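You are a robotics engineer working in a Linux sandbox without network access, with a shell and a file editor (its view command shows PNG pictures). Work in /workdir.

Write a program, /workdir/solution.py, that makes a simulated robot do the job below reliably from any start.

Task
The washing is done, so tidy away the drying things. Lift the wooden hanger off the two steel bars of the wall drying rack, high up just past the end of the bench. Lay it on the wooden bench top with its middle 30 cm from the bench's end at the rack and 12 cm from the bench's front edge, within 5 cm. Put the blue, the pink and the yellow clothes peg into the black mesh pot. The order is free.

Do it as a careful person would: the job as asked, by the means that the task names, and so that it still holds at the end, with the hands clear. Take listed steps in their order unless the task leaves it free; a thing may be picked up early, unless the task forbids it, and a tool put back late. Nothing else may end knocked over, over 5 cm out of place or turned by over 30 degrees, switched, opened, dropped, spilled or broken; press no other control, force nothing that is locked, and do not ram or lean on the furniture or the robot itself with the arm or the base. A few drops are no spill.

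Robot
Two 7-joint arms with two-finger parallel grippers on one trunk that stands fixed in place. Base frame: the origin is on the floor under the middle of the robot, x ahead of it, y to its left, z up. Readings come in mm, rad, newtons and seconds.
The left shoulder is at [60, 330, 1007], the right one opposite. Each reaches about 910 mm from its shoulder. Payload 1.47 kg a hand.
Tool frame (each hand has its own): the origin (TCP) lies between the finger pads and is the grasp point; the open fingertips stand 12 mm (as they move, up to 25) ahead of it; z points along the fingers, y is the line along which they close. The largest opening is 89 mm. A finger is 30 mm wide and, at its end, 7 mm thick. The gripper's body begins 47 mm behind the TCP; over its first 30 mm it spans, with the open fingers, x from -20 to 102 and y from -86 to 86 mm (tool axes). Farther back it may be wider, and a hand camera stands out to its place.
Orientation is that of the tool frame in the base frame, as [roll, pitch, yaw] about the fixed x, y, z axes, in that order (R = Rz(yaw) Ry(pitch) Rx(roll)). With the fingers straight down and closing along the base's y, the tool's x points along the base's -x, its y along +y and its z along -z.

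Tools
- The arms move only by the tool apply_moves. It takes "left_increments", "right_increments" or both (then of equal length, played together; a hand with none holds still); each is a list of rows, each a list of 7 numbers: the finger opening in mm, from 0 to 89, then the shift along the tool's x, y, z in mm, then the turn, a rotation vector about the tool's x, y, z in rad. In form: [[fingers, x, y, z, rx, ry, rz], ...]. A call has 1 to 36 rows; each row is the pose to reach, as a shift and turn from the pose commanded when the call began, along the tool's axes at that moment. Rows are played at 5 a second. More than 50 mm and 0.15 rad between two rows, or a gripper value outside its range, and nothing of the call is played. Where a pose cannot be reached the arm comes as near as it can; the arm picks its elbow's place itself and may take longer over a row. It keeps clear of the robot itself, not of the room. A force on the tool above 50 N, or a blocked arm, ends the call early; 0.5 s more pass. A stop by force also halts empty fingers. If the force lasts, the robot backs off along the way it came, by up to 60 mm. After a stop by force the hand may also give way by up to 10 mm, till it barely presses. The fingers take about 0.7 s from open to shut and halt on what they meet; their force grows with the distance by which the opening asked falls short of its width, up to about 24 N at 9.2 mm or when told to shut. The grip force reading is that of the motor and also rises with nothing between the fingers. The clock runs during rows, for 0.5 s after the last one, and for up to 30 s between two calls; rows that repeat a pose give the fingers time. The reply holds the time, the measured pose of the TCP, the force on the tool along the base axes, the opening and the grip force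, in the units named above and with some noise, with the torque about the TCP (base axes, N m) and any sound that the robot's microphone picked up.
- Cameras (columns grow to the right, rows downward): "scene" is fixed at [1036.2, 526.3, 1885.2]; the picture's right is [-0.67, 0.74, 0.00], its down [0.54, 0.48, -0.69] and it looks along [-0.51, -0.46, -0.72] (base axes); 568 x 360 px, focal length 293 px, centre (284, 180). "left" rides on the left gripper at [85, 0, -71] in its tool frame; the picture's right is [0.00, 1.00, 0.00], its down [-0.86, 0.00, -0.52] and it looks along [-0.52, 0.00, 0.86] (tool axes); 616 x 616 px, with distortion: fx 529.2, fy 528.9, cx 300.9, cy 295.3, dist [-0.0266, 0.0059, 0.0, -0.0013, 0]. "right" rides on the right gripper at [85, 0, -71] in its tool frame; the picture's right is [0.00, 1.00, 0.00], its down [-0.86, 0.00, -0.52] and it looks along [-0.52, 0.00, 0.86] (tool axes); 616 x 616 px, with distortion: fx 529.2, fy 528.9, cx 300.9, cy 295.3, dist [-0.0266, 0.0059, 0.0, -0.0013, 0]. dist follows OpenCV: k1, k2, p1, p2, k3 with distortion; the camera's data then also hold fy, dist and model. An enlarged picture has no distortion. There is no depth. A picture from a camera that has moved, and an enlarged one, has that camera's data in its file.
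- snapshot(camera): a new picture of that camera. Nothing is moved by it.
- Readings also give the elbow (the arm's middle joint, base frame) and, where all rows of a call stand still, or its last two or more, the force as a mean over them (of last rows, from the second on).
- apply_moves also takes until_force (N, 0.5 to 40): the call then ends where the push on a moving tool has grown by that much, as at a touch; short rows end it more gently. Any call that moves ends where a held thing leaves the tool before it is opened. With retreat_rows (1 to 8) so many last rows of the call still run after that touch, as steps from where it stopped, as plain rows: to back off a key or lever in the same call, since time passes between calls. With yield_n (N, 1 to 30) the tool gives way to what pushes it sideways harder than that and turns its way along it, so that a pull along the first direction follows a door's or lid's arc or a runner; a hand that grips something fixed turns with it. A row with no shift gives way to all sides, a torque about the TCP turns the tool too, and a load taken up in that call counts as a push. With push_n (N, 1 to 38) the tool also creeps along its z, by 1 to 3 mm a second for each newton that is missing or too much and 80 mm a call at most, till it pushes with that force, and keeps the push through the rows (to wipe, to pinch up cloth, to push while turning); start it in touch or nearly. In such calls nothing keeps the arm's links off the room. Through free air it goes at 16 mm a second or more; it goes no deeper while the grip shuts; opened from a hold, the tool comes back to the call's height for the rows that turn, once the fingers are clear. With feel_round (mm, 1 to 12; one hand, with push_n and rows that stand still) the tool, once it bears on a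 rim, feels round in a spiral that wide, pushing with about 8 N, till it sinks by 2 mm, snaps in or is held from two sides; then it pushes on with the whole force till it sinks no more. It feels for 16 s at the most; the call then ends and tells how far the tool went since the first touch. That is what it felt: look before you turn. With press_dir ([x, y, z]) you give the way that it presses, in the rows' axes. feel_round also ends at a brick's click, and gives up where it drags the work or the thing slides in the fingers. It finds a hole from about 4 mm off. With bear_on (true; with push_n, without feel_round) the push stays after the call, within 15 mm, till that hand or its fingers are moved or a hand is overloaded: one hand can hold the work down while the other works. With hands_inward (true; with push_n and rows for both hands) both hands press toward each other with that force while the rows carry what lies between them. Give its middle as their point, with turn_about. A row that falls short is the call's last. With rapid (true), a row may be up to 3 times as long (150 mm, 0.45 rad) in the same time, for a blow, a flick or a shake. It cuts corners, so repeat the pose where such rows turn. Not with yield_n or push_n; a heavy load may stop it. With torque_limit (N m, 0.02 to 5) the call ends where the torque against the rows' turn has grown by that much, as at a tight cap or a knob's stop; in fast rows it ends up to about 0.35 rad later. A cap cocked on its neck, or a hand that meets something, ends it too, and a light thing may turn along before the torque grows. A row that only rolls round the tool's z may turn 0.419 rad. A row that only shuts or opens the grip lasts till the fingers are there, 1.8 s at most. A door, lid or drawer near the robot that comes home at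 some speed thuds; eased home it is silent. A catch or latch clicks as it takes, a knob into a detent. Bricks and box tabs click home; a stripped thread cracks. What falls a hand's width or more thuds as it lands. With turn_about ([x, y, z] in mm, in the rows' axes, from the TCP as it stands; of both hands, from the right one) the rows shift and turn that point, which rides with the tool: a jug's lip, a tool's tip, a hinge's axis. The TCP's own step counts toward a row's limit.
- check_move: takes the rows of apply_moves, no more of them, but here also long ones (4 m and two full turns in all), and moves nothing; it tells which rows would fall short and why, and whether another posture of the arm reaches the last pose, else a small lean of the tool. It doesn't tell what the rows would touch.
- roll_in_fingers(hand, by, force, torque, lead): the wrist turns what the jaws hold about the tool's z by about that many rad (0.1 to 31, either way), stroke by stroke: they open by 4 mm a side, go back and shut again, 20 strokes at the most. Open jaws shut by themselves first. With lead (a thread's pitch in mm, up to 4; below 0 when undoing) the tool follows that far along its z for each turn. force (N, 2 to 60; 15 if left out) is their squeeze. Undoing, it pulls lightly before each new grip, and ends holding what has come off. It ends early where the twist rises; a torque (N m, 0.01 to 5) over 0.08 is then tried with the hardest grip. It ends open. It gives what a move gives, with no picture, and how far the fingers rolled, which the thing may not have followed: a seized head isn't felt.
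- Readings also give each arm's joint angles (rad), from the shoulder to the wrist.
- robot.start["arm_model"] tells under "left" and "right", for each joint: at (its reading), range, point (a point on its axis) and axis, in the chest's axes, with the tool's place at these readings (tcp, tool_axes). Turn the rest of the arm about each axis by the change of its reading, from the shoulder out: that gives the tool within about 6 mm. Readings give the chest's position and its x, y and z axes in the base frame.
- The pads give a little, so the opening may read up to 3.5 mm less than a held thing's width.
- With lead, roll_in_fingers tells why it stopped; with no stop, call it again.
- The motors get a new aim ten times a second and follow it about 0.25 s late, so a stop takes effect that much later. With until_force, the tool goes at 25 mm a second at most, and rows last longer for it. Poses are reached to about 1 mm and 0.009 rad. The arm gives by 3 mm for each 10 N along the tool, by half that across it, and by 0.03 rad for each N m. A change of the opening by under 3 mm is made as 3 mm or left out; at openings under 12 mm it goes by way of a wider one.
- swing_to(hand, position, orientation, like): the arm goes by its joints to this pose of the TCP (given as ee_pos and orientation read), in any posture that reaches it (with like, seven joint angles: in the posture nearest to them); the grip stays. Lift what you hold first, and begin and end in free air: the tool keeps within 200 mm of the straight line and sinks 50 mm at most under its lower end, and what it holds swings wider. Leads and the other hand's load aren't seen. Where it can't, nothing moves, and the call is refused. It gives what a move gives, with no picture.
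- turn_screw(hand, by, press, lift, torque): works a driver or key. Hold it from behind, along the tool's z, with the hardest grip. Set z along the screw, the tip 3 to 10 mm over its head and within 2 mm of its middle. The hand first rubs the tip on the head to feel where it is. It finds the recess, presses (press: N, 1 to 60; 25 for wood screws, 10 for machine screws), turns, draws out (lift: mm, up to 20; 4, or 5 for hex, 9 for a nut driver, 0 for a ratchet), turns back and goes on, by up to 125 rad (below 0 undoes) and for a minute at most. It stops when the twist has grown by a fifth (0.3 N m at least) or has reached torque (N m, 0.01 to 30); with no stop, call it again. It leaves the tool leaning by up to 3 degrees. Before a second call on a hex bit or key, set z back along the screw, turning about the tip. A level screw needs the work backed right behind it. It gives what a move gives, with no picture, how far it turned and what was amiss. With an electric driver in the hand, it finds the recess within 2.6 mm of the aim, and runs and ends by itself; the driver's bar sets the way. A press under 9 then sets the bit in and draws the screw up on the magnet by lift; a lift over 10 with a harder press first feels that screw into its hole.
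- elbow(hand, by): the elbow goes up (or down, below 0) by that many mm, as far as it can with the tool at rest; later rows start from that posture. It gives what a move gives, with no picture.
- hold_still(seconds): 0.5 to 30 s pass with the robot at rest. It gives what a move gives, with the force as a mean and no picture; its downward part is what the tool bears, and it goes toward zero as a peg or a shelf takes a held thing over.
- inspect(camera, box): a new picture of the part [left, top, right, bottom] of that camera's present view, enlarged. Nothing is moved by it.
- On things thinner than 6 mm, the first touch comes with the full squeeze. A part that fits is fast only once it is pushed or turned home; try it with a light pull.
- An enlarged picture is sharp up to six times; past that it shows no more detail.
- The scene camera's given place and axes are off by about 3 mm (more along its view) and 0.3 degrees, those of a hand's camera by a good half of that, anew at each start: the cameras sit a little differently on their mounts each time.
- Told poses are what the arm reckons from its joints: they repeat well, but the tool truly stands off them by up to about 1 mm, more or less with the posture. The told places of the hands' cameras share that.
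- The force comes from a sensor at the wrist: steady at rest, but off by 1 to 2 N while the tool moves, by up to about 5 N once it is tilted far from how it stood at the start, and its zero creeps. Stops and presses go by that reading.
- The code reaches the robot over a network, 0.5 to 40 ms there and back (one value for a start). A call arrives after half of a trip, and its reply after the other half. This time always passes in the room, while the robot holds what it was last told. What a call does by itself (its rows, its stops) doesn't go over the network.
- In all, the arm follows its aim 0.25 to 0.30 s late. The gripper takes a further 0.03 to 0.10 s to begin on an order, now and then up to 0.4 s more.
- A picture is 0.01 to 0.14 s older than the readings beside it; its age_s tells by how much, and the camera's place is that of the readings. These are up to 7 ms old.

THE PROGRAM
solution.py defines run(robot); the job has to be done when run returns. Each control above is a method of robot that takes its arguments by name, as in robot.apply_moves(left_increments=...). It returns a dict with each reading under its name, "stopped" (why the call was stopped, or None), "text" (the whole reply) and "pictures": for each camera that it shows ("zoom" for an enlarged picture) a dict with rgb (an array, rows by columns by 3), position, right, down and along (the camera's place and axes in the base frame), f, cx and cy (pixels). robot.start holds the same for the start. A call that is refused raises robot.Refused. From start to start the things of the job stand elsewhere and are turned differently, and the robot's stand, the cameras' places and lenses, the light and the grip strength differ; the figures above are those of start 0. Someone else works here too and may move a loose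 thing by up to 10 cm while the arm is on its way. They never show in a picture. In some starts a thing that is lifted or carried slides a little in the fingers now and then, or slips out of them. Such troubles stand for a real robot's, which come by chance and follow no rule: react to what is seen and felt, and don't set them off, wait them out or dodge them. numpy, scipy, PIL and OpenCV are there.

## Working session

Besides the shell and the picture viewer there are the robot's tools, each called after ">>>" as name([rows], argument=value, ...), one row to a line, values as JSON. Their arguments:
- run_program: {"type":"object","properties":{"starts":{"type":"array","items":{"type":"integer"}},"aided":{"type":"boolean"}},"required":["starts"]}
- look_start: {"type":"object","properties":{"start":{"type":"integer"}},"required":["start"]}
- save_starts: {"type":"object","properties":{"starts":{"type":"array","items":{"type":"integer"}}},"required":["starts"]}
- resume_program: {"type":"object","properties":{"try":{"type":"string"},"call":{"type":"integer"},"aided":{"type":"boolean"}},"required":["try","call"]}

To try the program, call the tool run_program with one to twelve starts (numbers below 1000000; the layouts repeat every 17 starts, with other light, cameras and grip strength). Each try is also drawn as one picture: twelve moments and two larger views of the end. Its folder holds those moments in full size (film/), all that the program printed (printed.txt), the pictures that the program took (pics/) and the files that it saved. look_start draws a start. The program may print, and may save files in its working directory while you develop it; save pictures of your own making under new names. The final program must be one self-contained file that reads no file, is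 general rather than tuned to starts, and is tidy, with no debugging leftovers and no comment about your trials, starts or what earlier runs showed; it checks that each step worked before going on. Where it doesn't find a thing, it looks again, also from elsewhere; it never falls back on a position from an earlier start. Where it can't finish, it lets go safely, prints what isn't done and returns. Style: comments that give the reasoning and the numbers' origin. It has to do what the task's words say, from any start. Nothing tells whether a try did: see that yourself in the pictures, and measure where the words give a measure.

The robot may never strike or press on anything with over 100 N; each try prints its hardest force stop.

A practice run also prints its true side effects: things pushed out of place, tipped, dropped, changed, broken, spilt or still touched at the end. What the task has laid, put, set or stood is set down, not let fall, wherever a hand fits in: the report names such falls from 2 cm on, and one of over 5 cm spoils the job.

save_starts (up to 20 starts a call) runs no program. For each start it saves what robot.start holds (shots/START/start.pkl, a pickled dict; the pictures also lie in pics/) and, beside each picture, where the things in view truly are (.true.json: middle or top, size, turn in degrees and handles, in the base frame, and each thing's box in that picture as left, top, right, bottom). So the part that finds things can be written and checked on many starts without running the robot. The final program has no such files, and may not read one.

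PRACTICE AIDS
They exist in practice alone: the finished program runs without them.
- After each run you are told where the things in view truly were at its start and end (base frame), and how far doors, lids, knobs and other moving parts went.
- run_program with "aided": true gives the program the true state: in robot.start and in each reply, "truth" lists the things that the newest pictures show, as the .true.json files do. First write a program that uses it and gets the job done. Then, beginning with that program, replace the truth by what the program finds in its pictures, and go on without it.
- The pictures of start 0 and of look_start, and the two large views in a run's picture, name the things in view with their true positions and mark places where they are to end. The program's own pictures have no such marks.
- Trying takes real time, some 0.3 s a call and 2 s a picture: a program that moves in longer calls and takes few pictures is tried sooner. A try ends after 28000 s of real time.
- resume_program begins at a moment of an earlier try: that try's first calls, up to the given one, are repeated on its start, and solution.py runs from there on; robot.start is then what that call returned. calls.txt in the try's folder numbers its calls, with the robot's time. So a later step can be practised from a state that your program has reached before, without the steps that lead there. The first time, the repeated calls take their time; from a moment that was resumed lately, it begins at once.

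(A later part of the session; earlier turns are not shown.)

```bash
cd /workdir && ls && cat build.sh && wc -l src/* solution.py
```

```text
build.sh
cal.py
cstat.py
d1.txt
d2.txt
dbg.py
dev.py
dry.py
ds.py
ed.py
exp1.py
exp2.py
exp3.py
exp4.py
exp5.py
exp6.py
faults.py
final_025.py
geo.py
gl.pkl
gl.py
hc.py
hv.py
ih.py
lib0.py
mont.py
moved.py
pc.pkl
pc.py
pcp.py
pics
pot.pkl
reach.py
route.py
runs
shots
show.py
solution.py
src
start0
t1.py
t2.py
t22.py
t3.py
t4.py
t4009.py
t5.py
t6.py
tb.py
tgl.py
th.py
thf.py
tih.py
tih2.py
tin.py
tlay.py
tlk.py
tmc.py
tmc2.py
tmc3.py
toff.py
tp.py
tpot.py
treach.py
tsee.py
tstuck.py
tsw.py
#!/bin/bash
cd /workdir
cat src/1_base.py src/2_see.py src/3_arm.py src/4_job.py > solution.py
if [ "$1" = dev ]; then cat dev.py $2 >> solution.py; fi
python3 -c "import solution" && wc -l solution.py
   160 src/1_base.py
   324 src/2_see.py
   175 src/3_arm.py
   631 src/4_job.py
  1290 solution.py
  2580 total
```

```bash
cd /workdir && cat src/4_job.py
```

```text
# ---------------------------------------------------------------- the job

TRIES = 6                   # for each thing
TOUCH = 4.0                 # N: twice what the force reading wanders by while the tool moves
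SHIFT = 8.0                 # two looks at a thing agree better than this, unless it has been moved
HOVER = 135.0               # over a grip on the bench: fingers and load clear the 98 mm pot
# From 530 mm up the camera covers 600 mm, so each spot along the bench is in two pictures or more.
SURVEY = ((70, 60), (70, 210), (70, 360), (70, 510))
WIDER_SURVEY = ((70, 660), (190, 500), (210, 350), (220, 200), (-30, 130))
# How firmly a fit holds the hanger to its guess: along x, y, z and about them.
FREE = np.array([0.02, 0.02, 0.05, 0.1, 0.1, 0.02])
LYING = np.array([0.02, 0.02, 50, 50, 50, 0.02])

# Joint angles of the right arm with its elbow drawn back, below and above the rack's level. Left to
# itself, the elbow creeps round to the rack's side.
BACK_LOW = (0.2, -0.55, 0.7, 2.2, 0.35, 1.4, -0.3)
BACK_HIGH = (0.3, -0.5, 0.4, 1.0, -0.4, 1.8, 0.4)
ELBOW_UP = (-0.7, -0.2, 0.0, 1.55, 0.0, 1.75, 0.0)      # the left arm where it waits, all in one plane

Grip = namedtuple("Grip", "pose opening")       # the tool's pose in the thing's axes


class Job:
    """What is known of the room, and the steps that change it."""

    def __init__(self, robot):
        self.left, self.right = Arm(robot, "left"), Arm(robot, "right")
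        self.failures = (Trouble, robot.Refused)
        self.bench = pose((270, 0, BENCH_HEIGHT), (0, 0, -np.pi / 4))       # only where the search begins
        self.pot = None
        self.hanger = None
        self.rack_empty = 0     # how often the rack was left or found without the hanger
        self.pegs = {}          # those on the bench, by colour
        self.potted = set()
        self.begun, self.in_vain = [], []       # tool poses: the grip under way, and those that came to nothing

    # ------------------------------------------------------------ getting about

    def pot_gap(self, points):
        """Distance of each point from the pot; below 0 inside it."""
        if self.pot is None:
            return np.full(len(points), np.inf)
        offsets = points - self.pot[:3, 3]
        section = np.column_stack([np.linalg.norm(offsets[:, :2], axis=1), offsets[:, 2]])
        return box_gap(section, (-POT_RADIUS, 0), (POT_RADIUS, POT_HEIGHT))

    def clearance(self, points, ignore=()):
        """Least distance from the points to the furniture and to the things that are known."""
        local = place(inverse(self.bench), points)
        gaps = [("furniture", box_gap(local, *box)) for box in FURNITURE]
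        gaps += [("bench", box_gap(local, *BENCH)), ("pot", self.pot_gap(points))]
        gaps += [(colour, box_gap(place(inverse(peg.pose), points), *PEG_BOX)) for colour, peg in self.pegs.items()]
        if self.hanger is not None and "hanger" not in ignore:
            gaps.append(("hanger", cdist(points, place(self.hanger, HANGER_POINTS)) - HANGER_THICKNESS / 2))
        return min(distances.min() for name, distances in gaps if name not in ignore)

    def link_room(self, arm, joints):
        return self.clearance(arm.links(joints)) - LINK_RADIUS

    def room(self, arm, tool, joints, load):
        """The clearance of a whole arm, with the points of what it holds (in tool axes)."""
        hand = place(tool, np.vstack([hand_points(arm.opening), *load]))
        return min(self.clearance(hand), self.link_room(arm, joints))

    def in_lane(self, tool):
        """A pose of the right hand, swung round the shoulder to 35 degrees off the rack. There it can
        change height with 100 mm to spare."""
        lane = self.right.azimuth(place(self.bench, RACK_CORNER)) + 35
        return self.right.from_polar(np.radians(lane), *self.right.polar(tool)[1:])

    def route(self, arm, target, load=(), step=FAST):
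        """(path, last joint angles) of a clear way to the target, round the rack if need be; else None."""
        ways = [[target]]
        if arm is self.right:
            leave, enter = self.in_lane(arm.tool), self.in_lane(target)
            ways += [[leave, target], [leave, enter, target]]
        needed = min(12, self.room(arm, arm.tool, arm.joints, load) - 3)        # it may begin in a tight spot
        for stops in ways:
            path, postures = [arm.tool], [arm.joints]
            for stop in stops:
                leg = arm.arc(path[-1], postures[-1], stop, step)
                if leg is None:
                    break
                path, postures = path + leg[0], postures + leg[1]
            else:
                if all(self.room(arm, *state, load) > needed for state in zip(path, postures)):
                    return path[1:], postures[-1]
        return None

    def reaches(self, arm, first, *further, load=()):
        """Whether the arm gets to the first pose, and from there straight on through the others."""
        way = self.route(arm, first, load)
        if way is None:
            return False
        path = [step for a, b in zip((first, *further), further) for step in straight(a, b, FAST)]
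        postures = arm.follow(path, way[1])
        return postures is not None and all(self.link_room(arm, joints) > 12 for joints in postures)

    def go(self, arm, target, load=(), step=FAST):
        way = self.route(arm, target, load, step)
        if way is None:
            raise Trouble(f"the {arm.side} arm has no clear way")
        arm.play(way[0])

    def swing(self, arm, target, like):
        """Change the empty arm's posture, if it has room all the way. The joints turn evenly together."""
        end = arm.follow([target], np.array(like))
        if end is None or gap(arm.tool, target)[0] < SHIFT and np.abs(end[0] - arm.joints).max() < 0.25:
            return
        needed = min(20, self.room(arm, arm.tool, arm.joints, ()) - 5)
        if all(self.room(arm, arm.chain(joints)[0], joints, ()) > needed
               for joints in np.linspace(arm.joints, end[0], 30)):
            arm.swing(target, end[0])

    def waiting_place(self, arm):
        """The left hand waits beside the robot; the right one beneath the rack, its wrist 60 mm clear."""
        return arm.from_polar(0.9, 400, 1200) if arm is self.left else arm.from_polar(0, 370, 1045)

    def park(self, arm):
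        if gap(arm.tool, self.waiting_place(arm))[0] > 10:
            self.go(arm, self.waiting_place(arm))

    def unwind(self):
        """Over many moves the left upper arm creeps round its own axis, toward the joints' limits; and
        no path leads out of a fully straight elbow. A move by the joints mends both."""
        arm = self.left
        if abs(arm.joints[2]) > 1.1 or self.route(arm, self.waiting_place(arm)) is None:
            with suppress(Trouble):
                self.park(arm)
            self.swing(arm, self.waiting_place(arm), ELBOW_UP)

    def withdraw(self, arm):
        """Lift an empty hand clear of the things on the bench."""
        height = BENCH_HEIGHT + HOVER + 25 - arm.tool[2, 3]
        if height > 5:
            arm.move(raised(arm.tool, height))

    def set_down(self, arm, target):
        """Lower what is held to the target, or until it touches; let go and lift the hand."""
        arm.move(raised(target, -4), touch=TOUCH)
        arm.grip(max(arm.opening + 16, 40))
        arm.move(raised(arm.tool, 35))
        self.withdraw(arm)

    # ------------------------------------------------------------ looking

    def look_down(self, point, height):
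        """A picture from straight above a point: square to the bench if the arm can, else from lower
        down. The camera looks 31.2 degrees off the fingers."""
        arm = self.left
        for lower, azimuth in itertools.product((0, 70, 140), (np.degrees(heading(self.bench)), arm.azimuth(point))):
            attitude = pointing(azimuth, 31.2)
            viewpoint = pose(point + (height - lower) * UP - place(attitude, (85, 0, -71))) @ attitude
            if self.reaches(arm, viewpoint):
                self.go(arm, viewpoint)
                return arm.look()
        raise Trouble("a viewpoint is out of reach")

    def sweep(self, spots):
        """Pictures from over these spots of the bench, as far as the arm gets there."""
        views = []
        for spot in spots:
            try:
                views.append(self.look_down(place(self.bench, (*spot, 0)), 530))
            except self.failures as trouble:
                print(f"One picture fewer: {trouble}.")
        return views

    def measure_bench(self):
        """Find the bench frame; returns the pictures, which also show the things."""
        views = []
        for spots in (SURVEY, ((0, -20), (150, 130), (-60, 280))):
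            views += self.sweep(spots)
            found = find_bench(views, self.bench) if views else None
            if found is not None:
                self.bench = found
                return views
        raise Trouble("the bench's corner was not found")

    def on_free_top(self, point, eye):
        """Whether a point is on the strip in front of the press, not on the hanger, whose gloss can look
        pink, and not seen through the pot. The margin at the edges is small, as the floor looks yellow."""
        x, y, _ = place(inverse(self.bench), point)
        in_pot = self.pot_gap(np.linspace(point, eye, 60)).min() < 0
        on_hanger = self.hanger is not None and cdist([point], place(self.hanger, HANGER_POINTS)).min() < 22
        return -10 < x < 325 and -10 < y < 900 and not in_pot and not on_hanger

    def notice_pot(self, view):
        """Take in the pot if it is in view. A stray match scores about 0.3, the pot about 0.7, and 0.5
        half hidden; that will do where it is known to stand."""
        score, found = find_pot(view, self.bench, np.arange(16, 310, 4), np.arange(16, 860, 4))
        known = self.pot is not None and gap(self.pot, found)[0] < SHIFT
        if score < (0.38 if known else 0.52):
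            return False
        self.pot = found
        return True

    def notice(self, view):
        """Take in the pot and the pegs that a picture shows; returns the colours of those pegs."""
        self.notice_pot(view)
        seen = {colour: find_peg(view, colour, BENCH_HEIGHT, self.on_free_top, self.pegs.get(colour))
                for colour in COLOURS if colour not in self.potted}
        seen = {colour: peg for colour, peg in seen.items() if peg is not None}
        self.pegs.update(seen)
        return set(seen)

    def notice_hanger(self, views):
        """Take in the hanger if it lies on the bench."""
        level = raised(self.bench, HANGER_THICKNESS / 2)
        share, found = max((find_hanger(view, level, np.arange(0, 330, 12), np.arange(0, 750, 12), LYING)
                            for view in views), key=FIRST, default=(0, None))
        if share > 0.5:
            self.hanger = fit_hanger(views, found, LYING, (6, 4, 3))[1]

    def look_into_pot(self):
        view = self.look_down(self.pot[:3, 3], 300)
        return colours_in_pot(view, self.pot) if self.notice_pot(view) else set()

    def survey(self, views=None):
        """Find everything on the bench afresh, from further viewpoints while something is missing."""
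        self.park(self.right)
        with suppress(*self.failures):          # the viewpoints can mostly be reached without this
            self.withdraw(self.left)
            self.unwind()
        views = views or self.sweep(SURVEY)
        potted, self.potted, self.pegs, self.pot, self.hanger = self.potted, set(), {}, None, None
        for further in (WIDER_SURVEY, ()):
            for view in views:
                self.notice_pot(view)
            self.notice_hanger(views)
            for view in views:
                self.notice(view)
            self.potted = potted - set(self.pegs)
            if self.pot is not None and self.missing_pegs():
                self.potted |= self.look_into_pot() & self.missing_pegs()
            if not (self.pot is None or self.missing_pegs() or self.rack_empty and self.hanger is None):
                break
            views = self.sweep(further)

    def missing_pegs(self):
        return set(COLOURS) - set(self.pegs) - self.potted

    # ------------------------------------------------------------ gripping

    def choose_grip(self, arm, name, thing, options, lift):
        """The cheapest of the (cost, Grip) options that the arm reaches with room for the hand.
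        Little room and much wrist roll add to the cost, and so does having been tried in vain.
        There has to be reach to spare, as a closer look may still shift the grip."""
        ranked = []
        for cost, grip in options:
            tool = thing @ grip.pose
            room = min(self.clearance(place(raised(tool, height), hand_points(grip.opening)), (name, "bench"))
                       for height in (0, 15))
            if room > 3:
                in_vain = sum(np.less(gap(tool, earlier), (20, 0.45)).all() for earlier in self.in_vain)
                ranked.append((cost + max(0, 15 - room) / 2 + abs(arm.polar(tool)[5]) + 2 * in_vain, grip))
        for _, grip in sorted(ranked, key=FIRST):
            tool = thing @ grip.pose
            if self.reaches(arm, raised(tool, lift), raised(tool, lift + SHIFT), tool):
                self.begun = [tool]
                return grip
        raise Trouble("no grip on it is within reach and clear of the other things")

    def close_on(self, arm, target, widths):
        """Go down to the grip and shut the fingers; let go again unless they measure one of the widths."""
        opening = arm.asked
        if arm.move(target, touch=TOUCH) and gap(arm.tool, target)[0] > 3:
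            arm.move(raised(arm.tool, 35))
            raise Trouble("the hand touched something on its way down")
        arm.grip(0)
        width = arm.opening
        if not widths[0] < width < widths[1]:
            arm.grip(opening)
            arm.move(raised(arm.tool, 35))
            raise Trouble(f"the fingers shut to {width:.0f} mm")
        self.begun = []

    @contextmanager
    def carrying(self, arm, load, lift, step):
        """Lift what was just gripped. If a step then fails, it is set back where it was taken from."""
        taken_at = arm.tool
        try:
            arm.move(raised(taken_at, lift), step)
            yield
        except self.failures:
            if arm.holding():
                self.begun = [taken_at]
                if np.linalg.norm((arm.tool - taken_at)[:2, 3]) > SHIFT:
                    self.go(arm, raised(taken_at, lift), [load], step)
                self.set_down(arm, taken_at)
            elif gap(arm.tool, taken_at)[0] < lift:     # lost while lifting: get clear of it
                arm.move(raised(taken_at, lift))
            raise

    def let_go(self, arm):
        """The last resort for a thing that could not be set back is the bench top beneath the hand."""
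< truncated lines 297-338 >
...ble("it keeps changing its place")

    def as_held(self, peg):
        """A peg just gripped, in the tool's axes: the pads have centred it and turned it their way."""
        across = (inverse(peg.pose) @ self.left.tool)[:2, 1]
        held = inverse(self.left.tool) @ peg.pose @ pose(turn=(0, 0, -np.arctan(across[0] / across[1])))
        return peg._replace(pose=pose((0, -held[1, 3], 0)) @ held)

    def peg_in_hand(self, view, colour, peg):
        """The held peg, in the tool's axes, as the picture shows it; it may have slid."""
        arm = self.left
        if not arm.holding():
            raise Slipped("it slipped out of the fingers")
        found = find_held_peg(view, colour, peg._replace(pose=arm.tool @ peg.pose))
        return found._replace(pose=inverse(arm.tool) @ found.pose)

    def in_pot(self, load, lean):
        """(tool pose, depth) with the load and the fingers as deep in the pot as they fit, opened too.
        The mouth is 36 mm in radius and a peg alone takes 32; the rest is kept for errors."""
        attitude = pointing(self.left.azimuth(self.pot[:3, 3]), lean)
        load, hand = place(attitude, load), place(attitude, hand_points(self.release_opening()))
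        lowest = min(load[:, 2].min(), hand[:, 2].min())
        for depth in range(44, 0, -2):
            inside = np.vstack([load, hand[hand[:, 2] < lowest + depth + 3]])
            centre, radius = cv2.minEnclosingCircle(inside[:, :2].astype(np.float32))
            if radius < 32.5:
                break
        return pose(self.pot[:3, 3] + (-centre[0], -centre[1], POT_HEIGHT - depth - lowest)) @ attitude, depth

    def release_opening(self):
        """Wide enough for a peg's handles, 28 mm, to pass."""
        return max(self.left.opening + 8, 32)

    def drop_in_pot(self, colour, peg):
        """Centre the peg over the pot by pictures that show both, lower it in and let go."""
        arm = self.left

        def over(target, height):
            """Higher up and, if the hand leans, also farther back, so that the peg does not hide the pot."""
            return pose(-(height + 20) * target[:3, 2] * (1.2, 1.2, 0)) @ raised(target, height)

        for _ in range(4):
            for lean in range(0, 61, 10):               # a lean only where an upright hand does not reach
                target, depth = self.in_pot(peg.skin(), lean)
                if self.reaches(arm, over(target, depth + 70), raised(target, depth + 8), target, load=[peg.skin()]):
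                    break
            else:
                raise Trouble("the pot is out of reach")
            hover = over(target, depth + 70)
            self.go(arm, hover, [peg.skin()], CARRYING)
            for height in (70, 25):
                if height < 70:
                    arm.move(over(target, depth + height), CARRYING)
                view = arm.look()
                peg = self.peg_in_hand(view, colour, peg)
                if not self.notice_pot(view):
                    self.search_pot()
                    break
                planned, (target, depth) = target, self.in_pot(peg.skin(), lean)
                if np.linalg.norm((target - planned)[:2, 3]) > SHIFT:
                    break
            else:
                arm.move(raised(target, depth + 8), CARRYING)
                if arm.move(target, touch=TOUCH - 1):
                    arm.move(raised(arm.tool, 3))
                arm.grip(self.release_opening())
                arm.move(raised(target, depth + 8), CARRYING)
                arm.move(hover)
                return
        raise Trouble("the pot keeps changing its place")

    def search_pot(self):
        """Look for the pot from higher up, the peg still in hand."""
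        last = self.pot[:3, 3]
        for point in (last, *place(self.bench, [(120, y, 0) for y in (550, 350, 150)])):
            if self.notice_pot(self.look_down(point, 450)):
                return
        raise Trouble("the pot was not found")

    def put_away(self, colour):
        peg = self.pick_peg(colour)
        del self.pegs[colour]
        with self.carrying(self.left, peg.skin(), HOVER, CARRYING):
            self.drop_in_pot(colour, peg)
        if colour not in self.look_into_pot():
            raise Trouble("it does not show in the pot")
        self.potted.add(colour)

    # ------------------------------------------------------------ hanger

    @staticmethod
    def hanger_grips(best_lean, depths, spots=(65,)):
        """Across one arm of the bow, at these distances from its middle; the deepest is the safest.
        At 65 mm it runs at 27 degrees between parallel flanks, so the pads bear along a line and it
        cannot swivel. Further in they bear on points; further out its weight turns it in the grip."""
        options = []
        for x, depth, side in itertools.product(spots, depths, (-1, 1)):
            y = np.mean([np.interp(x, *edge.T) for edge in (BOW_OUTER, BOW_INNER)])
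            inward = 90 + (90 - min(27, x / 2)) * side
            options += [(depths[0] - depth + abs(lean - best_lean) / 8,
                         Grip(pose((x * side, y, 0)) @ pinch(inward, lean, 0, depth), 54))
                        for lean in (0, 15, 30, 40, *range(47, 60, 2))]
        return options

    def look_on_rack(self):
        """Find the hanger from in front of the near bar, and from further along it if need be."""
        arm = self.right
        viewpoints = {along: self.bench @ pose(RACK_MIDDLE + (-150, along - 15, 95)) @ pointing(13, 60)
                      for along in (0, -90, 50)}
        arm.asked = 89.0                        # shut fingers would hide the near half of it
        self.go(arm, self.in_lane(arm.tool))
        self.swing(arm, arm.tool, BACK_LOW)
        self.swing(arm, self.in_lane(viewpoints[0]), BACK_HIGH)
        for along, viewpoint in viewpoints.items():
            if not self.reaches(arm, viewpoint):
                continue
            self.go(arm, viewpoint)
            view = arm.look()
            share, found = find_hanger(view, self.bench @ pose(RACK_MIDDLE + (0, along, 0)),
                                       span(136, 8), span(136, 8), FREE)
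            if share > 0.6:
                self.hanger = found
                return [view]
        self.rack_empty += 1
        raise Trouble("it is not on the rack")

    def pick_hanger(self, arm, views, options, lift, stiffness):
        """Look again from over the grip, beginning anew if the hanger has moved, and grip it.
        Returns the hanger's pose in the tool's axes."""
        for _ in range(4):
            grip = self.choose_grip(arm, "hanger", self.hanger, options, lift)
            arm.asked = grip.opening
            planned = self.hanger @ grip.pose
            self.go(arm, raised(planned, lift))
            view = arm.look()
            found = find_hanger_near(view, self.hanger, stiffness)
            if found is None:
                raise Trouble("it is no longer where it was seen")
            if gap(planned, found @ grip.pose)[0] > SHIFT:
                self.hanger, views = found, []
                continue
            self.hanger = fit_hanger(views + [view], found, stiffness, (6, 4, 3))[1]
            target = self.hanger @ grip.pose
            arm.move(raised(target, 25), touch=TOUCH)
            self.close_on(arm, target, (20, 44))
            return inverse(arm.tool) @ self.hanger
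        raise Trouble("it keeps changing its place")

    def pick_from_rack(self, lift):
        """Grip the hanger on the rack. Only a leaning hand reaches it. The least lean is best, as more
        would straighten the wrist at the bench, where the elbow then swings wide. The pads can pass
        under the bow here, by as much as leaves it a mere 10 mm to sink when it is let go."""
        arm, grips = self.right, self.hanger_grips(47, (16, 12))
        views = self.look_on_rack() if self.hanger is None else []
        try:
            self.choose_grip(arm, "hanger", self.hanger, grips, lift)
        except Trouble:
            # The near bar is in the way. A grip further in will do to slide it back to the rack's middle.
            held = self.pick_hanger(arm, views, self.hanger_grips(47, (9,), (52, 40, 28)), lift, FREE)
            off_middle = RACK_MIDDLE[0] - place(inverse(self.bench), self.hanger[:3, 3])[0]
            arm.move(pose(off_middle * self.bench[:3, 0]) @ arm.tool, GENTLE, touch=TOUCH)
            self.hanger, views = arm.tool @ held, []
            self.set_down(arm, arm.tool)
        return self.pick_hanger(arm, views, grips, lift, FREE)

    def hanger_in_hand(self, arm, held):
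        """The hanger's pose in the tool's axes, as a picture shows it; it may have sagged in the fingers."""
        view = arm.look()
        if not arm.holding():
            raise Slipped("it slipped out of the fingers")
        for sag in (0, 0.15, 0.3, 0.5, 0.75):
            share, found = fit_hanger([view], arm.tool @ pose(turn=(0, -sag, 0)) @ held, 3 * FREE, (14, 8, 4, 3))
            if share > (0.8 if sag else 0.6):
                return inverse(arm.tool) @ found
        return held

    def laying_pose(self, arm, held):
        """The tool's pose that lays the hanger level and near its goal, clear of the pot, the press and
        the bench's edges. It stays within 25 of the 50 mm allowed, and along the edge if it can."""
        load, hand = place(held, HANGER_POINTS), hand_points(54)
        shifts = [shift for shift in grid(span(24, 8), span(24, 8)) if np.linalg.norm(shift) < 26]

        def option(shift, yaw):
            lying = pose((*(HANGER_GOAL + shift), HANGER_THICKNESS / 2), (0, 0, np.radians(yaw)))
            tool = self.bench @ lying @ inverse(held)
            tool = raised(tool, max(0, BENCH_HEIGHT - place(tool, hand)[:, 2].min()))
            room = self.clearance(place(tool, np.vstack([load, hand[::3]])), ("bench",))
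            overhang = max(0, 10 - place(lying, HANGER_POINTS)[:, :2].min())
            cost = (np.linalg.norm(shift) / 8 + abs(yaw % 180 - 90) / 10 + overhang / 8 + max(0, 25 - room) / 3
                    + abs(arm.polar(tool)[5]))
            return cost if room > 5 else np.inf, tool

        options = [min((option(shift, yaw) for shift in shifts), key=FIRST) for yaw in range(0, 360, 6)]
        for cost, tool in sorted(options, key=FIRST):
            if cost < np.inf and self.reaches(arm, raised(tool, HOVER), tool, load=[load]):
                return tool
        raise Trouble("there is no clear way to lay it at its place")

    def lay_hanger(self, arm, held):
        """Carry the hanger over its goal, look at it and at the pot again, and lay it down; returns its pose."""
        held = self.hanger_in_hand(arm, held)
        self.go(arm, raised(self.laying_pose(arm, held), HOVER), [place(held, HANGER_POINTS)], GENTLE)
        self.notice_pot(arm.look())
        held = self.hanger_in_hand(arm, held)
        target = self.laying_pose(arm, held)
        self.go(arm, raised(target, HOVER), [place(held, HANGER_POINTS)], GENTLE)
        self.set_down(arm, target)
        self.rack_empty += 1
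        return target @ held

    def caught_by_rack(self, arm, held):
        """The pose of a hanger that has just slipped, if it fell back on the rack; else None. It is looked
        for before the arm moves off, as it may now jut out into the arm's way."""
        fall = (arm.tool @ held)[2, 3] - BENCH_HEIGHT - RACK_MIDDLE[2]
        if fall < 0:
            return None
        arm.grip(54)
        return find_hanger_near(arm.look(), raised(arm.tool @ held, -fall), FREE)

    def move_hanger(self):
        """Fetch the hanger from the rack with the right hand, or shift it on the bench with the left."""
        if self.hanger is None or self.hanger_on_rack():
            arm, lift = self.right, 40          # the rack is too high for more
            self.park(self.left)
            held = self.pick_from_rack(lift)
        else:
            # On the bench the tips go to within 1 mm of the top, as the flanks are rounded.
            arm, lift = self.left, HOVER
            held = self.pick_hanger(arm, [], self.hanger_grips(0, (4.5,)), lift, LYING)
        last_place, self.hanger = self.hanger, None     # in the hand it is no obstacle
        try:
            with self.carrying(arm, place(held, HANGER_POINTS), lift, GENTLE):
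                last_place = self.lay_hanger(arm, held)
        except Slipped:
            last_place = self.caught_by_rack(arm, held)
            raise
        finally:
            self.hanger = last_place

    def hanger_on_rack(self):
        return self.hanger is not None and self.hanger[2, 3] > BENCH_HEIGHT + HOVER

    def hanger_miss(self):
        """How far the hanger's middle is from its goal."""
        if self.hanger is None:
            return np.inf
        return np.linalg.norm(place(inverse(self.bench), self.hanger[:3, 3]) - (*HANGER_GOAL, 0))

    # ------------------------------------------------------------ the whole

    def due(self, tries):
        """What is still to be tried: the pegs, or else the hanger, unless three searches have not found it."""
        pegs = [colour for colour in self.pegs if self.pot is not None and tries[colour] < TRIES]
        lost = self.hanger is None and self.rack_empty >= 3
        # 15 of the 50 mm are kept back for the errors in measuring the bench and the hanger.
        if pegs or lost or tries["hanger"] >= TRIES or self.hanger_miss() < HANGER_TOLERANCE - 15:
            return pegs
        return ["hanger"]

    def work(self):
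        self.survey(self.measure_bench())
        tries = Counter()
        while due := self.due(tries):
            thing = min(due, key=tries.__getitem__)
            tries[thing] += 1
            try:
                if thing != "hanger":
                    self.put_away(thing)
                    continue
                self.move_hanger()
            except self.failures as trouble:
                print(f"The {thing}{'' if thing == 'hanger' else ' peg'}: {trouble}.")
                self.begun, self.in_vain = [], self.in_vain + self.begun
                for arm in filter(Arm.holding, (self.left, self.right)):
                    self.let_go(arm)
                if isinstance(trouble, Slipped) and self.hanger_on_rack():
                    continue                    # the right hand is over it and takes it again
            self.survey()

    def report(self):
        undone = [f"the {colour} peg is not in the pot" for colour in COLOURS if colour not in self.potted]
        if self.hanger_miss() > HANGER_TOLERANCE:
            undone.append("the hanger does not lie at its place")
        print("Not done: " + "; ".join(undone) + "." if undone else
              f"Done: the pegs are in the pot, and the hanger lies {self.hanger_miss():.0f} mm from its goal.")


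def run(robot):
    job = Job(robot)
    try:
        job.work()
    except job.failures as trouble:
        print(f"Stopped: {trouble}.")
    job.report()
```

```bash
cd /workdir && sed -n 294,342p src/4_job.py; cat src/3_arm.py; cat dev.py
```

```text
    def let_go(self, arm):
        """The last resort for a thing that could not be set back is the bench top beneath the hand."""
        beneath = raised(arm.tool, BENCH_HEIGHT + fingertip(arm.opening) - arm.tool[2, 3])
        if not self.on_free_top(beneath[:3, 3], arm.tool[:3, 3]):
            raise Trouble(f"the {arm.side} hand keeps its load, as there is nothing beneath to set it on")
        self.set_down(arm, beneath)

    # ------------------------------------------------------------ pegs

    @staticmethod
    def peg_grips():
        """Across the V at its middle, the tips 2 mm over the bench. Upright is best. Leaning along
        the peg adds reach; a grip askew turns the peg as it shuts; a sideways lean lifts one pad.
        A slight lean toward the handles is left out: the pads' lower edges would ride up on the V."""
        ends_and_leans = ((0, 0), (0, 42), (0, 56), (180, 0), (180, 14), (180, 28), (180, 42), (180, 56))
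        return [(lean / 15 + abs(askew) / 6 + abs(sideways) / 1.5,
                 Grip(raised(pinch(end + askew, lean, sideways, 3), 5), 44 + 0.7 * abs(askew)))
                for end, lean in ends_and_leans for askew, sideways in grid(span(48, 12), span(6, 6))]

    def pick_peg(self, colour):
        """Look from high and from close by, beginning anew if the peg has moved, and grip it.
        Returns the peg in the tool's axes."""
        arm = self.left
        for _ in range(4):
            grip = self.choose_grip(arm, colour, self.pegs[colour].pose, self.peg_grips(), HOVER)
            arm.asked = grip.opening
            target = self.pegs[colour].pose @ grip.pose
            self.go(arm, raised(target, HOVER))
            for height in (HOVER, 40):
                if height < HOVER and arm.move(raised(target, height), touch=TOUCH):
                    raise Trouble("the hand touched something on its way down")
                if colour not in self.notice(arm.look()):
                    raise Trouble("it is no longer where it was seen")
                planned, target = target, self.pegs[colour].pose @ grip.pose
                distance, angle = gap(planned, target)
                room = self.clearance(place(target, hand_points(grip.opening)), (colour, "bench"))
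                if distance > SHIFT or angle > 0.15 or room < 1:
                    self.withdraw(arm)
                    break
            else:
                arm.move(raised(target, 15), touch=TOUCH)
                self.close_on(arm, target, (5, 32))
                return self.as_held(self.pegs[colour])
        raise Trouble("it keeps changing its place")

    def as_held(self, peg):
        """A peg just gripped, in the tool's axes: the pads have centred it and turned it their way."""
        across = (inverse(peg.pose) @ self.left.tool)[:2, 1]
# ---------------------------------------------------------------- arms

WRIST_REACH = 642.0         # shoulder to wrist: 649 mm stretched out, less the arm model's error
LINK_RADIUS = 60.0          # the tubes have 45 mm; the rest takes in the housings' corners
ROW_TURN = 0.1              # rad a row, of the 0.15 allowed
ROWS_PER_CALL = 24          # so that a call's rotation vectors stay well short of half a turn
FAST, CARRYING = 36.0, 22.0     # mm a row
GENTLE = 10.0               # with the hanger, whose far end swings round twice as fast as the hand


def steps_along(curve, step):
    """Poses along curve(0..1), no farther apart than a row may go."""
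    rough = [curve(share) for share in np.linspace(0, 1, 9)]
    count = 8 * max(max(np.divide(gap(a, b), (step, ROW_TURN))) for a, b in zip(rough, rough[1:]))
    return [curve(share) for share in np.linspace(0, 1, int(count) + 2)[1:]]


def straight(start, end, step):
    turn = turn_of(inverse(start) @ end)
    return steps_along(lambda share: pose(share * (end - start)[:3, 3]) @ start @ pose(turn=share * turn), step)


def least_motion(jacobian, error):
    return jacobian.T @ np.linalg.solve(jacobian @ jacobian.T + 0.001 * np.eye(6), error)


class Arm:
    """One arm: its latest readings, its kinematics and its moves."""

    def __init__(self, robot, side):
        self.robot, self.side = robot, side
        chest, model = pose(robot.start["chest position"]), robot.start["arm_model"][side]
        chest[:3, :3] = np.transpose(robot.start["chest axes"])
        self.zero = np.array(model["at"])
        self.limits = np.transpose(model["range"]) + [[0.05], [-0.05]]
        self.points = place(chest, model["point"])
        self.axes = np.array(model["axis"]) @ chest[:3, :3].T
        self.zero_tool = chest @ pose(model["tcp"], Rotation.from_matrix(np.transpose(model["tool_axes"])).as_rotvec())
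        self.shoulder = self.points[1] * (1, 1, 0)
        self.read(robot.start)
        self.asked = min(self.opening, 89.0)

    def read(self, reply):
        self.tool = pose(reply[f"{self.side}_ee_pos"],
                         Rotation.from_euler("xyz", reply[f"{self.side}_orientation"]).as_rotvec())
        self.joints = np.array(reply[f"{self.side}_joint angles"])
        self.opening = reply[f"{self.side}_opening"]

    def chain(self, joints):
        """The tool's pose, and each joint's place and axis, at these joint angles."""
        moved, points, axes = np.eye(4), [], []
        for point, axis, angle in zip(self.points, self.axes, joints - self.zero):
            points.append(place(moved, point))
            axes.append(moved[:3, :3] @ axis)
            turn = pose(turn=axis * angle)
            turn[:3, 3] = point - place(turn, point)
            moved = moved @ turn
        return moved @ self.zero_tool, np.array(points), np.array(axes)

    def follow(self, path, joints):
        """The joint angles along a path, by least joint motion as the robot does it; None if it fails."""
        points, postures = self.chain(self.joints)[1], []
        reach = max(WRIST_REACH, np.linalg.norm(points[4] - points[1]) + 3)     # it may begin at full stretch
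        for target in path:
            for _ in range(30):
                tool, points, axes = self.chain(joints)
                error = np.r_[(target - tool)[:3, 3] / 300, turn_of(target @ inverse(tool))]
                if np.abs(error).max() < 0.003:
                    break
                jacobian = np.vstack([np.cross(axes, tool[:3, 3] - points).T / 300, axes.T])
                change = least_motion(jacobian, error)
                free = (joints + change > self.limits[0]) & (joints + change < self.limits[1])
                if not free.all():
                    change = least_motion(jacobian * free, error)
                joints = np.clip(joints + change * min(1, 0.3 / np.abs(change).max()), *self.limits)
            else:
                return None
            if np.linalg.norm(points[4] - points[1]) > reach:
                return None
            postures.append(joints)
        return postures

    def links(self, joints):
        """Points along the middle of the arm's parts. Behind the forearm and at the wrist, housings stand
        out along the joints' axes, to the arm's outer side; their places were measured in pictures."""
        _, points, axes = self.chain(joints)
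        shoulder, upper, elbow, wrist, flange = points[[1, 2, 3, 4, 6]]
        out, wrist_out = 68 * np.sign(shoulder[1]) * axes[[3, 5]]
        forearm = axes[4] * ((elbow - wrist) @ axes[4])         # backward from the wrist; it passes above the elbow
        housing = wrist + 0.77 * forearm + out
        lines = ((shoulder, upper), (elbow - 0.6 * out, elbow + out), (elbow + out, housing),
                 (housing, wrist + 0.85 * forearm), (wrist + 0.85 * forearm, wrist),
                 (wrist + 0.4 * forearm, wrist + 0.8 * wrist_out), (wrist, flange))
        return np.vstack([np.linspace(*line, 9) for line in lines])

    def azimuth(self, point):
        """Direction from the shoulder to a point, in degrees."""
        return np.degrees(np.arctan2(point[1] - self.shoulder[1], point[0] - self.shoulder[0]))

    def polar(self, tool):
        """A pose as seen from the shoulder: azimuth, radius, height, lean (two numbers) and roll.
        The roll is 0 with the camera outward, which is the middle of the wrist's range."""
        azimuth = np.radians(self.azimuth(tool[:3, 3]))
        local = pose(turn=(0, 0, -azimuth)) @ pose(-self.shoulder) @ tool
        axis = np.cross(-UP, local[:3, 2])
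        lean = axis * np.arccos(np.clip(-local[2, 2], -1, 1)) / max(np.linalg.norm(axis), 1e-9)
        return np.array([azimuth, local[0, 3], local[2, 3], *lean[:2], heading(pose(turn=-lean) @ local)])

    def from_polar(self, azimuth, radius, height, lean_x=0.0, lean_y=0.0, roll=0.0):
        return (pose(self.shoulder, (0, 0, azimuth)) @ pose((radius, 0, height), (lean_x, lean_y, 0))
                @ pointing(np.degrees(roll), 0))

    def arc(self, start, joints, end, step):
        """(path, joint angles) round the shoulder from one pose to another; None if there is none.
        The hand rolls through camera-outward, or the short way if the wrist is wound past half a turn."""
        first, last = self.polar(start), self.polar(end)
        windings = (0, -np.sign(first[5])) if abs(first[5]) > 2.5 else (0,)
        for winding in sorted(windings, key=lambda turns: abs(first[5] + 2 * np.pi * turns)):
            begin = first + (0, 0, 0, 0, 0, 2 * np.pi * winding)
            path = steps_along(lambda share: self.from_polar(*(begin + share * (last - begin))), step)
            postures = self.follow(path, joints)
            if postures:
                return path, postures
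        return None

    def play(self, path, touch=None):
        """Go along a path. With `touch` (N) it ends on contact, and tells whether there was any."""
        options = {"until_force": touch} if touch else {}
        path = path + path[-1:] * 2                    # the arm comes to rest before anything is read
        for first in range(0, len(path), ROWS_PER_CALL):
            steps = [inverse(self.tool) @ target for target in path[first:first + ROWS_PER_CALL]]
            rows = [np.r_[self.asked, step[:3, 3], turn_of(step)].tolist() for step in steps]
            reply = self.robot.apply_moves(**{f"{self.side}_increments": rows}, **options)
            self.read(reply)
            stopped = reply["stopped"] or ""
            if "left the tool" in stopped:
                raise Slipped("it slipped out of the fingers")
            if "as was asked" in stopped:
                return True
            if stopped:
                raise Trouble(f"the {self.side} arm was stopped: {stopped}")
            distance, angle = gap(self.tool, path[first + len(rows) - 1])
            if distance > 15 or angle > 0.08:
                raise Trouble(f"the {self.side} arm fell short by {distance:.0f} mm and {angle:.2f} rad")
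        return False

    def move(self, target, step=FAST, touch=None):
        return self.play(straight(self.tool, target, step), touch)

    def swing(self, target, like):
        """Go by the joints to a pose, in the posture nearest to these joint angles. The robot does not
        find a way each time; the arm then stays as it is."""
        angles = Rotation.from_matrix(target[:3, :3]).as_euler("xyz")
        for _ in range(5):
            with suppress(self.robot.Refused):
                reply = self.robot.swing_to(hand=self.side, position=target[:3, 3].tolist(),
                                            orientation=angles.tolist(), like=list(like))
                self.read(reply)
                if reply["stopped"]:
                    raise Trouble(f"the {self.side} arm was stopped: {reply['stopped']}")
                return

    def grip(self, opening):
        """Set the fingers and give them a second to get there."""
        self.asked = float(np.clip(opening, 0, 89))
        self.play([self.tool] * 3)

    def holding(self):
        """Told to shut, yet kept apart. The thinnest thing here, a peg on its side, is 10 mm."""
        return self.asked == 0 and self.opening > 5

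    def look(self):
        return View(self.robot.snapshot(camera=self.side)["pictures"][self.side], self.tool, self.opening)




# ======== DEV ONLY
import time as _time, functools as _ft
np.set_printoptions(precision=1,suppress=True,linewidth=200)
_run=run
class _Spy:
    def __init__(s,r): s._r=r;s.start=r.start;s.Refused=r.Refused;s.n=0;s.truth=None;s.t=0
    def __getattr__(s,k):
        f=getattr(s._r,k)
        def g(**kw):
            r=f(**kw);s.n+=1;s.t=r.get('time_s')
            for line in (r.get('text') or '').splitlines():
                if any(w in line for w in ('leant','hardest','struck','touch')) and 'stopped' not in line: print('NOTE',s.n,line[:150])
                elif 'heard' in line: print('     ',line)
            if k=='snapshot': s.truth=r.get('truth');print(f'      [{s.n}] snap {kw["camera"]}')
            elif k=='swing_to': h=kw['hand'];print(f'      [{s.n}] t{s.t} SWING {h[0]} n1 {r[h+"_ee_pos"]} q{r[h+"_joint angles"]} like{np.round(kw["like"],2).tolist()} {r["stopped"]}')
            else:
                h='left' if 'left_increments' in kw else 'right'
                print(f'      [{s.n}] t{s.t} {h[0]} n{len(kw[h+"_increments"])} {np.array(r[h+"_ee_pos"])} op{r[h+"_opening"]} F{r[h+"_force"]} q{r[h+"_joint angles"]} {(r["stopped"] or "")[:90]}')
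            return r
        return g
def _pose(m): return f'{m[:3,3]} rot{np.degrees(Rotation.from_matrix(m[:3,:3]).as_euler("xyz"))}'
def _fmt(v):
    if isinstance(v,np.ndarray) and v.shape==(4,4): return _pose(v)
    if isinstance(v,Peg): return 'Peg '+_pose(v.pose)+(' flat' if v.pattern is PEG_FLAT else ' ON-ARM')
    if isinstance(v,tuple): return '('+', '.join(_fmt(x) for x in v)+')'
    if isinstance(v,(float,np.floating)): return f'{v:.2f}'
    if isinstance(v,(str,set,bool,int,np.bool_)) or v is None: return str(v)
    return type(v).__name__
def _near(m):
    T=_SPY.truth
    if not T or m is None: return ''
    T=[t for t in T if 'centre' in t]
    if not T: return ''
    t=min(T,key=lambda t:np.linalg.norm(np.array(t['centre'])[:2]-m[:2,3])+.1*abs(t['centre'][2]-m[2,3]))
    return f"  TRUE {t['name']} {t['centre']} yaw{t.get('yaw')} tilt{t.get('tilt')} err{m[:3,3]-t['centre']}"
def _trace(owner,name,show=None,args=False):
    f=getattr(owner,name) if owner is not None else globals()[name]
    @_ft.wraps(f)
    def g(*a,**k):
        t=_time.process_time()
        if args: print('>>',name,*[x for x in a if isinstance(x,str)])
        v=f(*a,**k)
        if not args and (show is None or show(v,a) is not None):
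            print('  ',name,*[x for x in a if isinstance(x,str)],_fmt(v),'' if show is None else show(v,a),f'({_time.process_time()-t:.1f}s)')
        return v
    setattr(owner,name,g) if owner is not None else globals().__setitem__(name,g)
_trace(None,'bench_corner');_trace(None,'find_pot',lambda v,a:_near(v[1]) if v[0]>.25 else None)
_trace(None,'find_peg',lambda v,a:_near(v.pose) if v else None);_trace(None,'colours_in_pot')
_trace(None,'find_hanger',lambda v,a:_near(v[1]) if v[0]>0 else '');_trace(None,'fit_hanger',lambda v,a:_near(v[1]))
_trace(Job,'choose_grip');_trace(Job,'laying_pose');_trace(Job,'peg_in_hand',lambda v,a:_near(a[0].left.tool@v.pose));_trace(Job,'hanger_in_hand',lambda v,a:_near(a[1].tool@v))
for _n in ('survey','put_away','drop_in_pot','move_hanger','set_down','search_pot'): _trace(Job,_n,args=True)
_LOOKS=[];_look=Arm.look
def _look2(self):
    import pickle,inspect
    v=_look(self);_LOOKS.append(dict(side=self.side,tool=self.tool,opening=self.opening,truth=_SPY.truth,n=_SPY.n,by=[f.function for f in inspect.stack()[1:7] if f.function!='g']))
    pickle.dump(_LOOKS,open('looks.pkl','wb'));return v
Arm.look=_look2
def run(robot):
    global _SPY
    import builtins
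    log=open('log.txt','w');old=builtins.print
    def pr(*a,**k):
        old(*a,file=log,flush=True)
        if a and isinstance(a[0],str) and a[0][:1].isupper(): old(*a)
    globals()['print']=pr
    _SPY=_Spy(robot);_run(_SPY)
```

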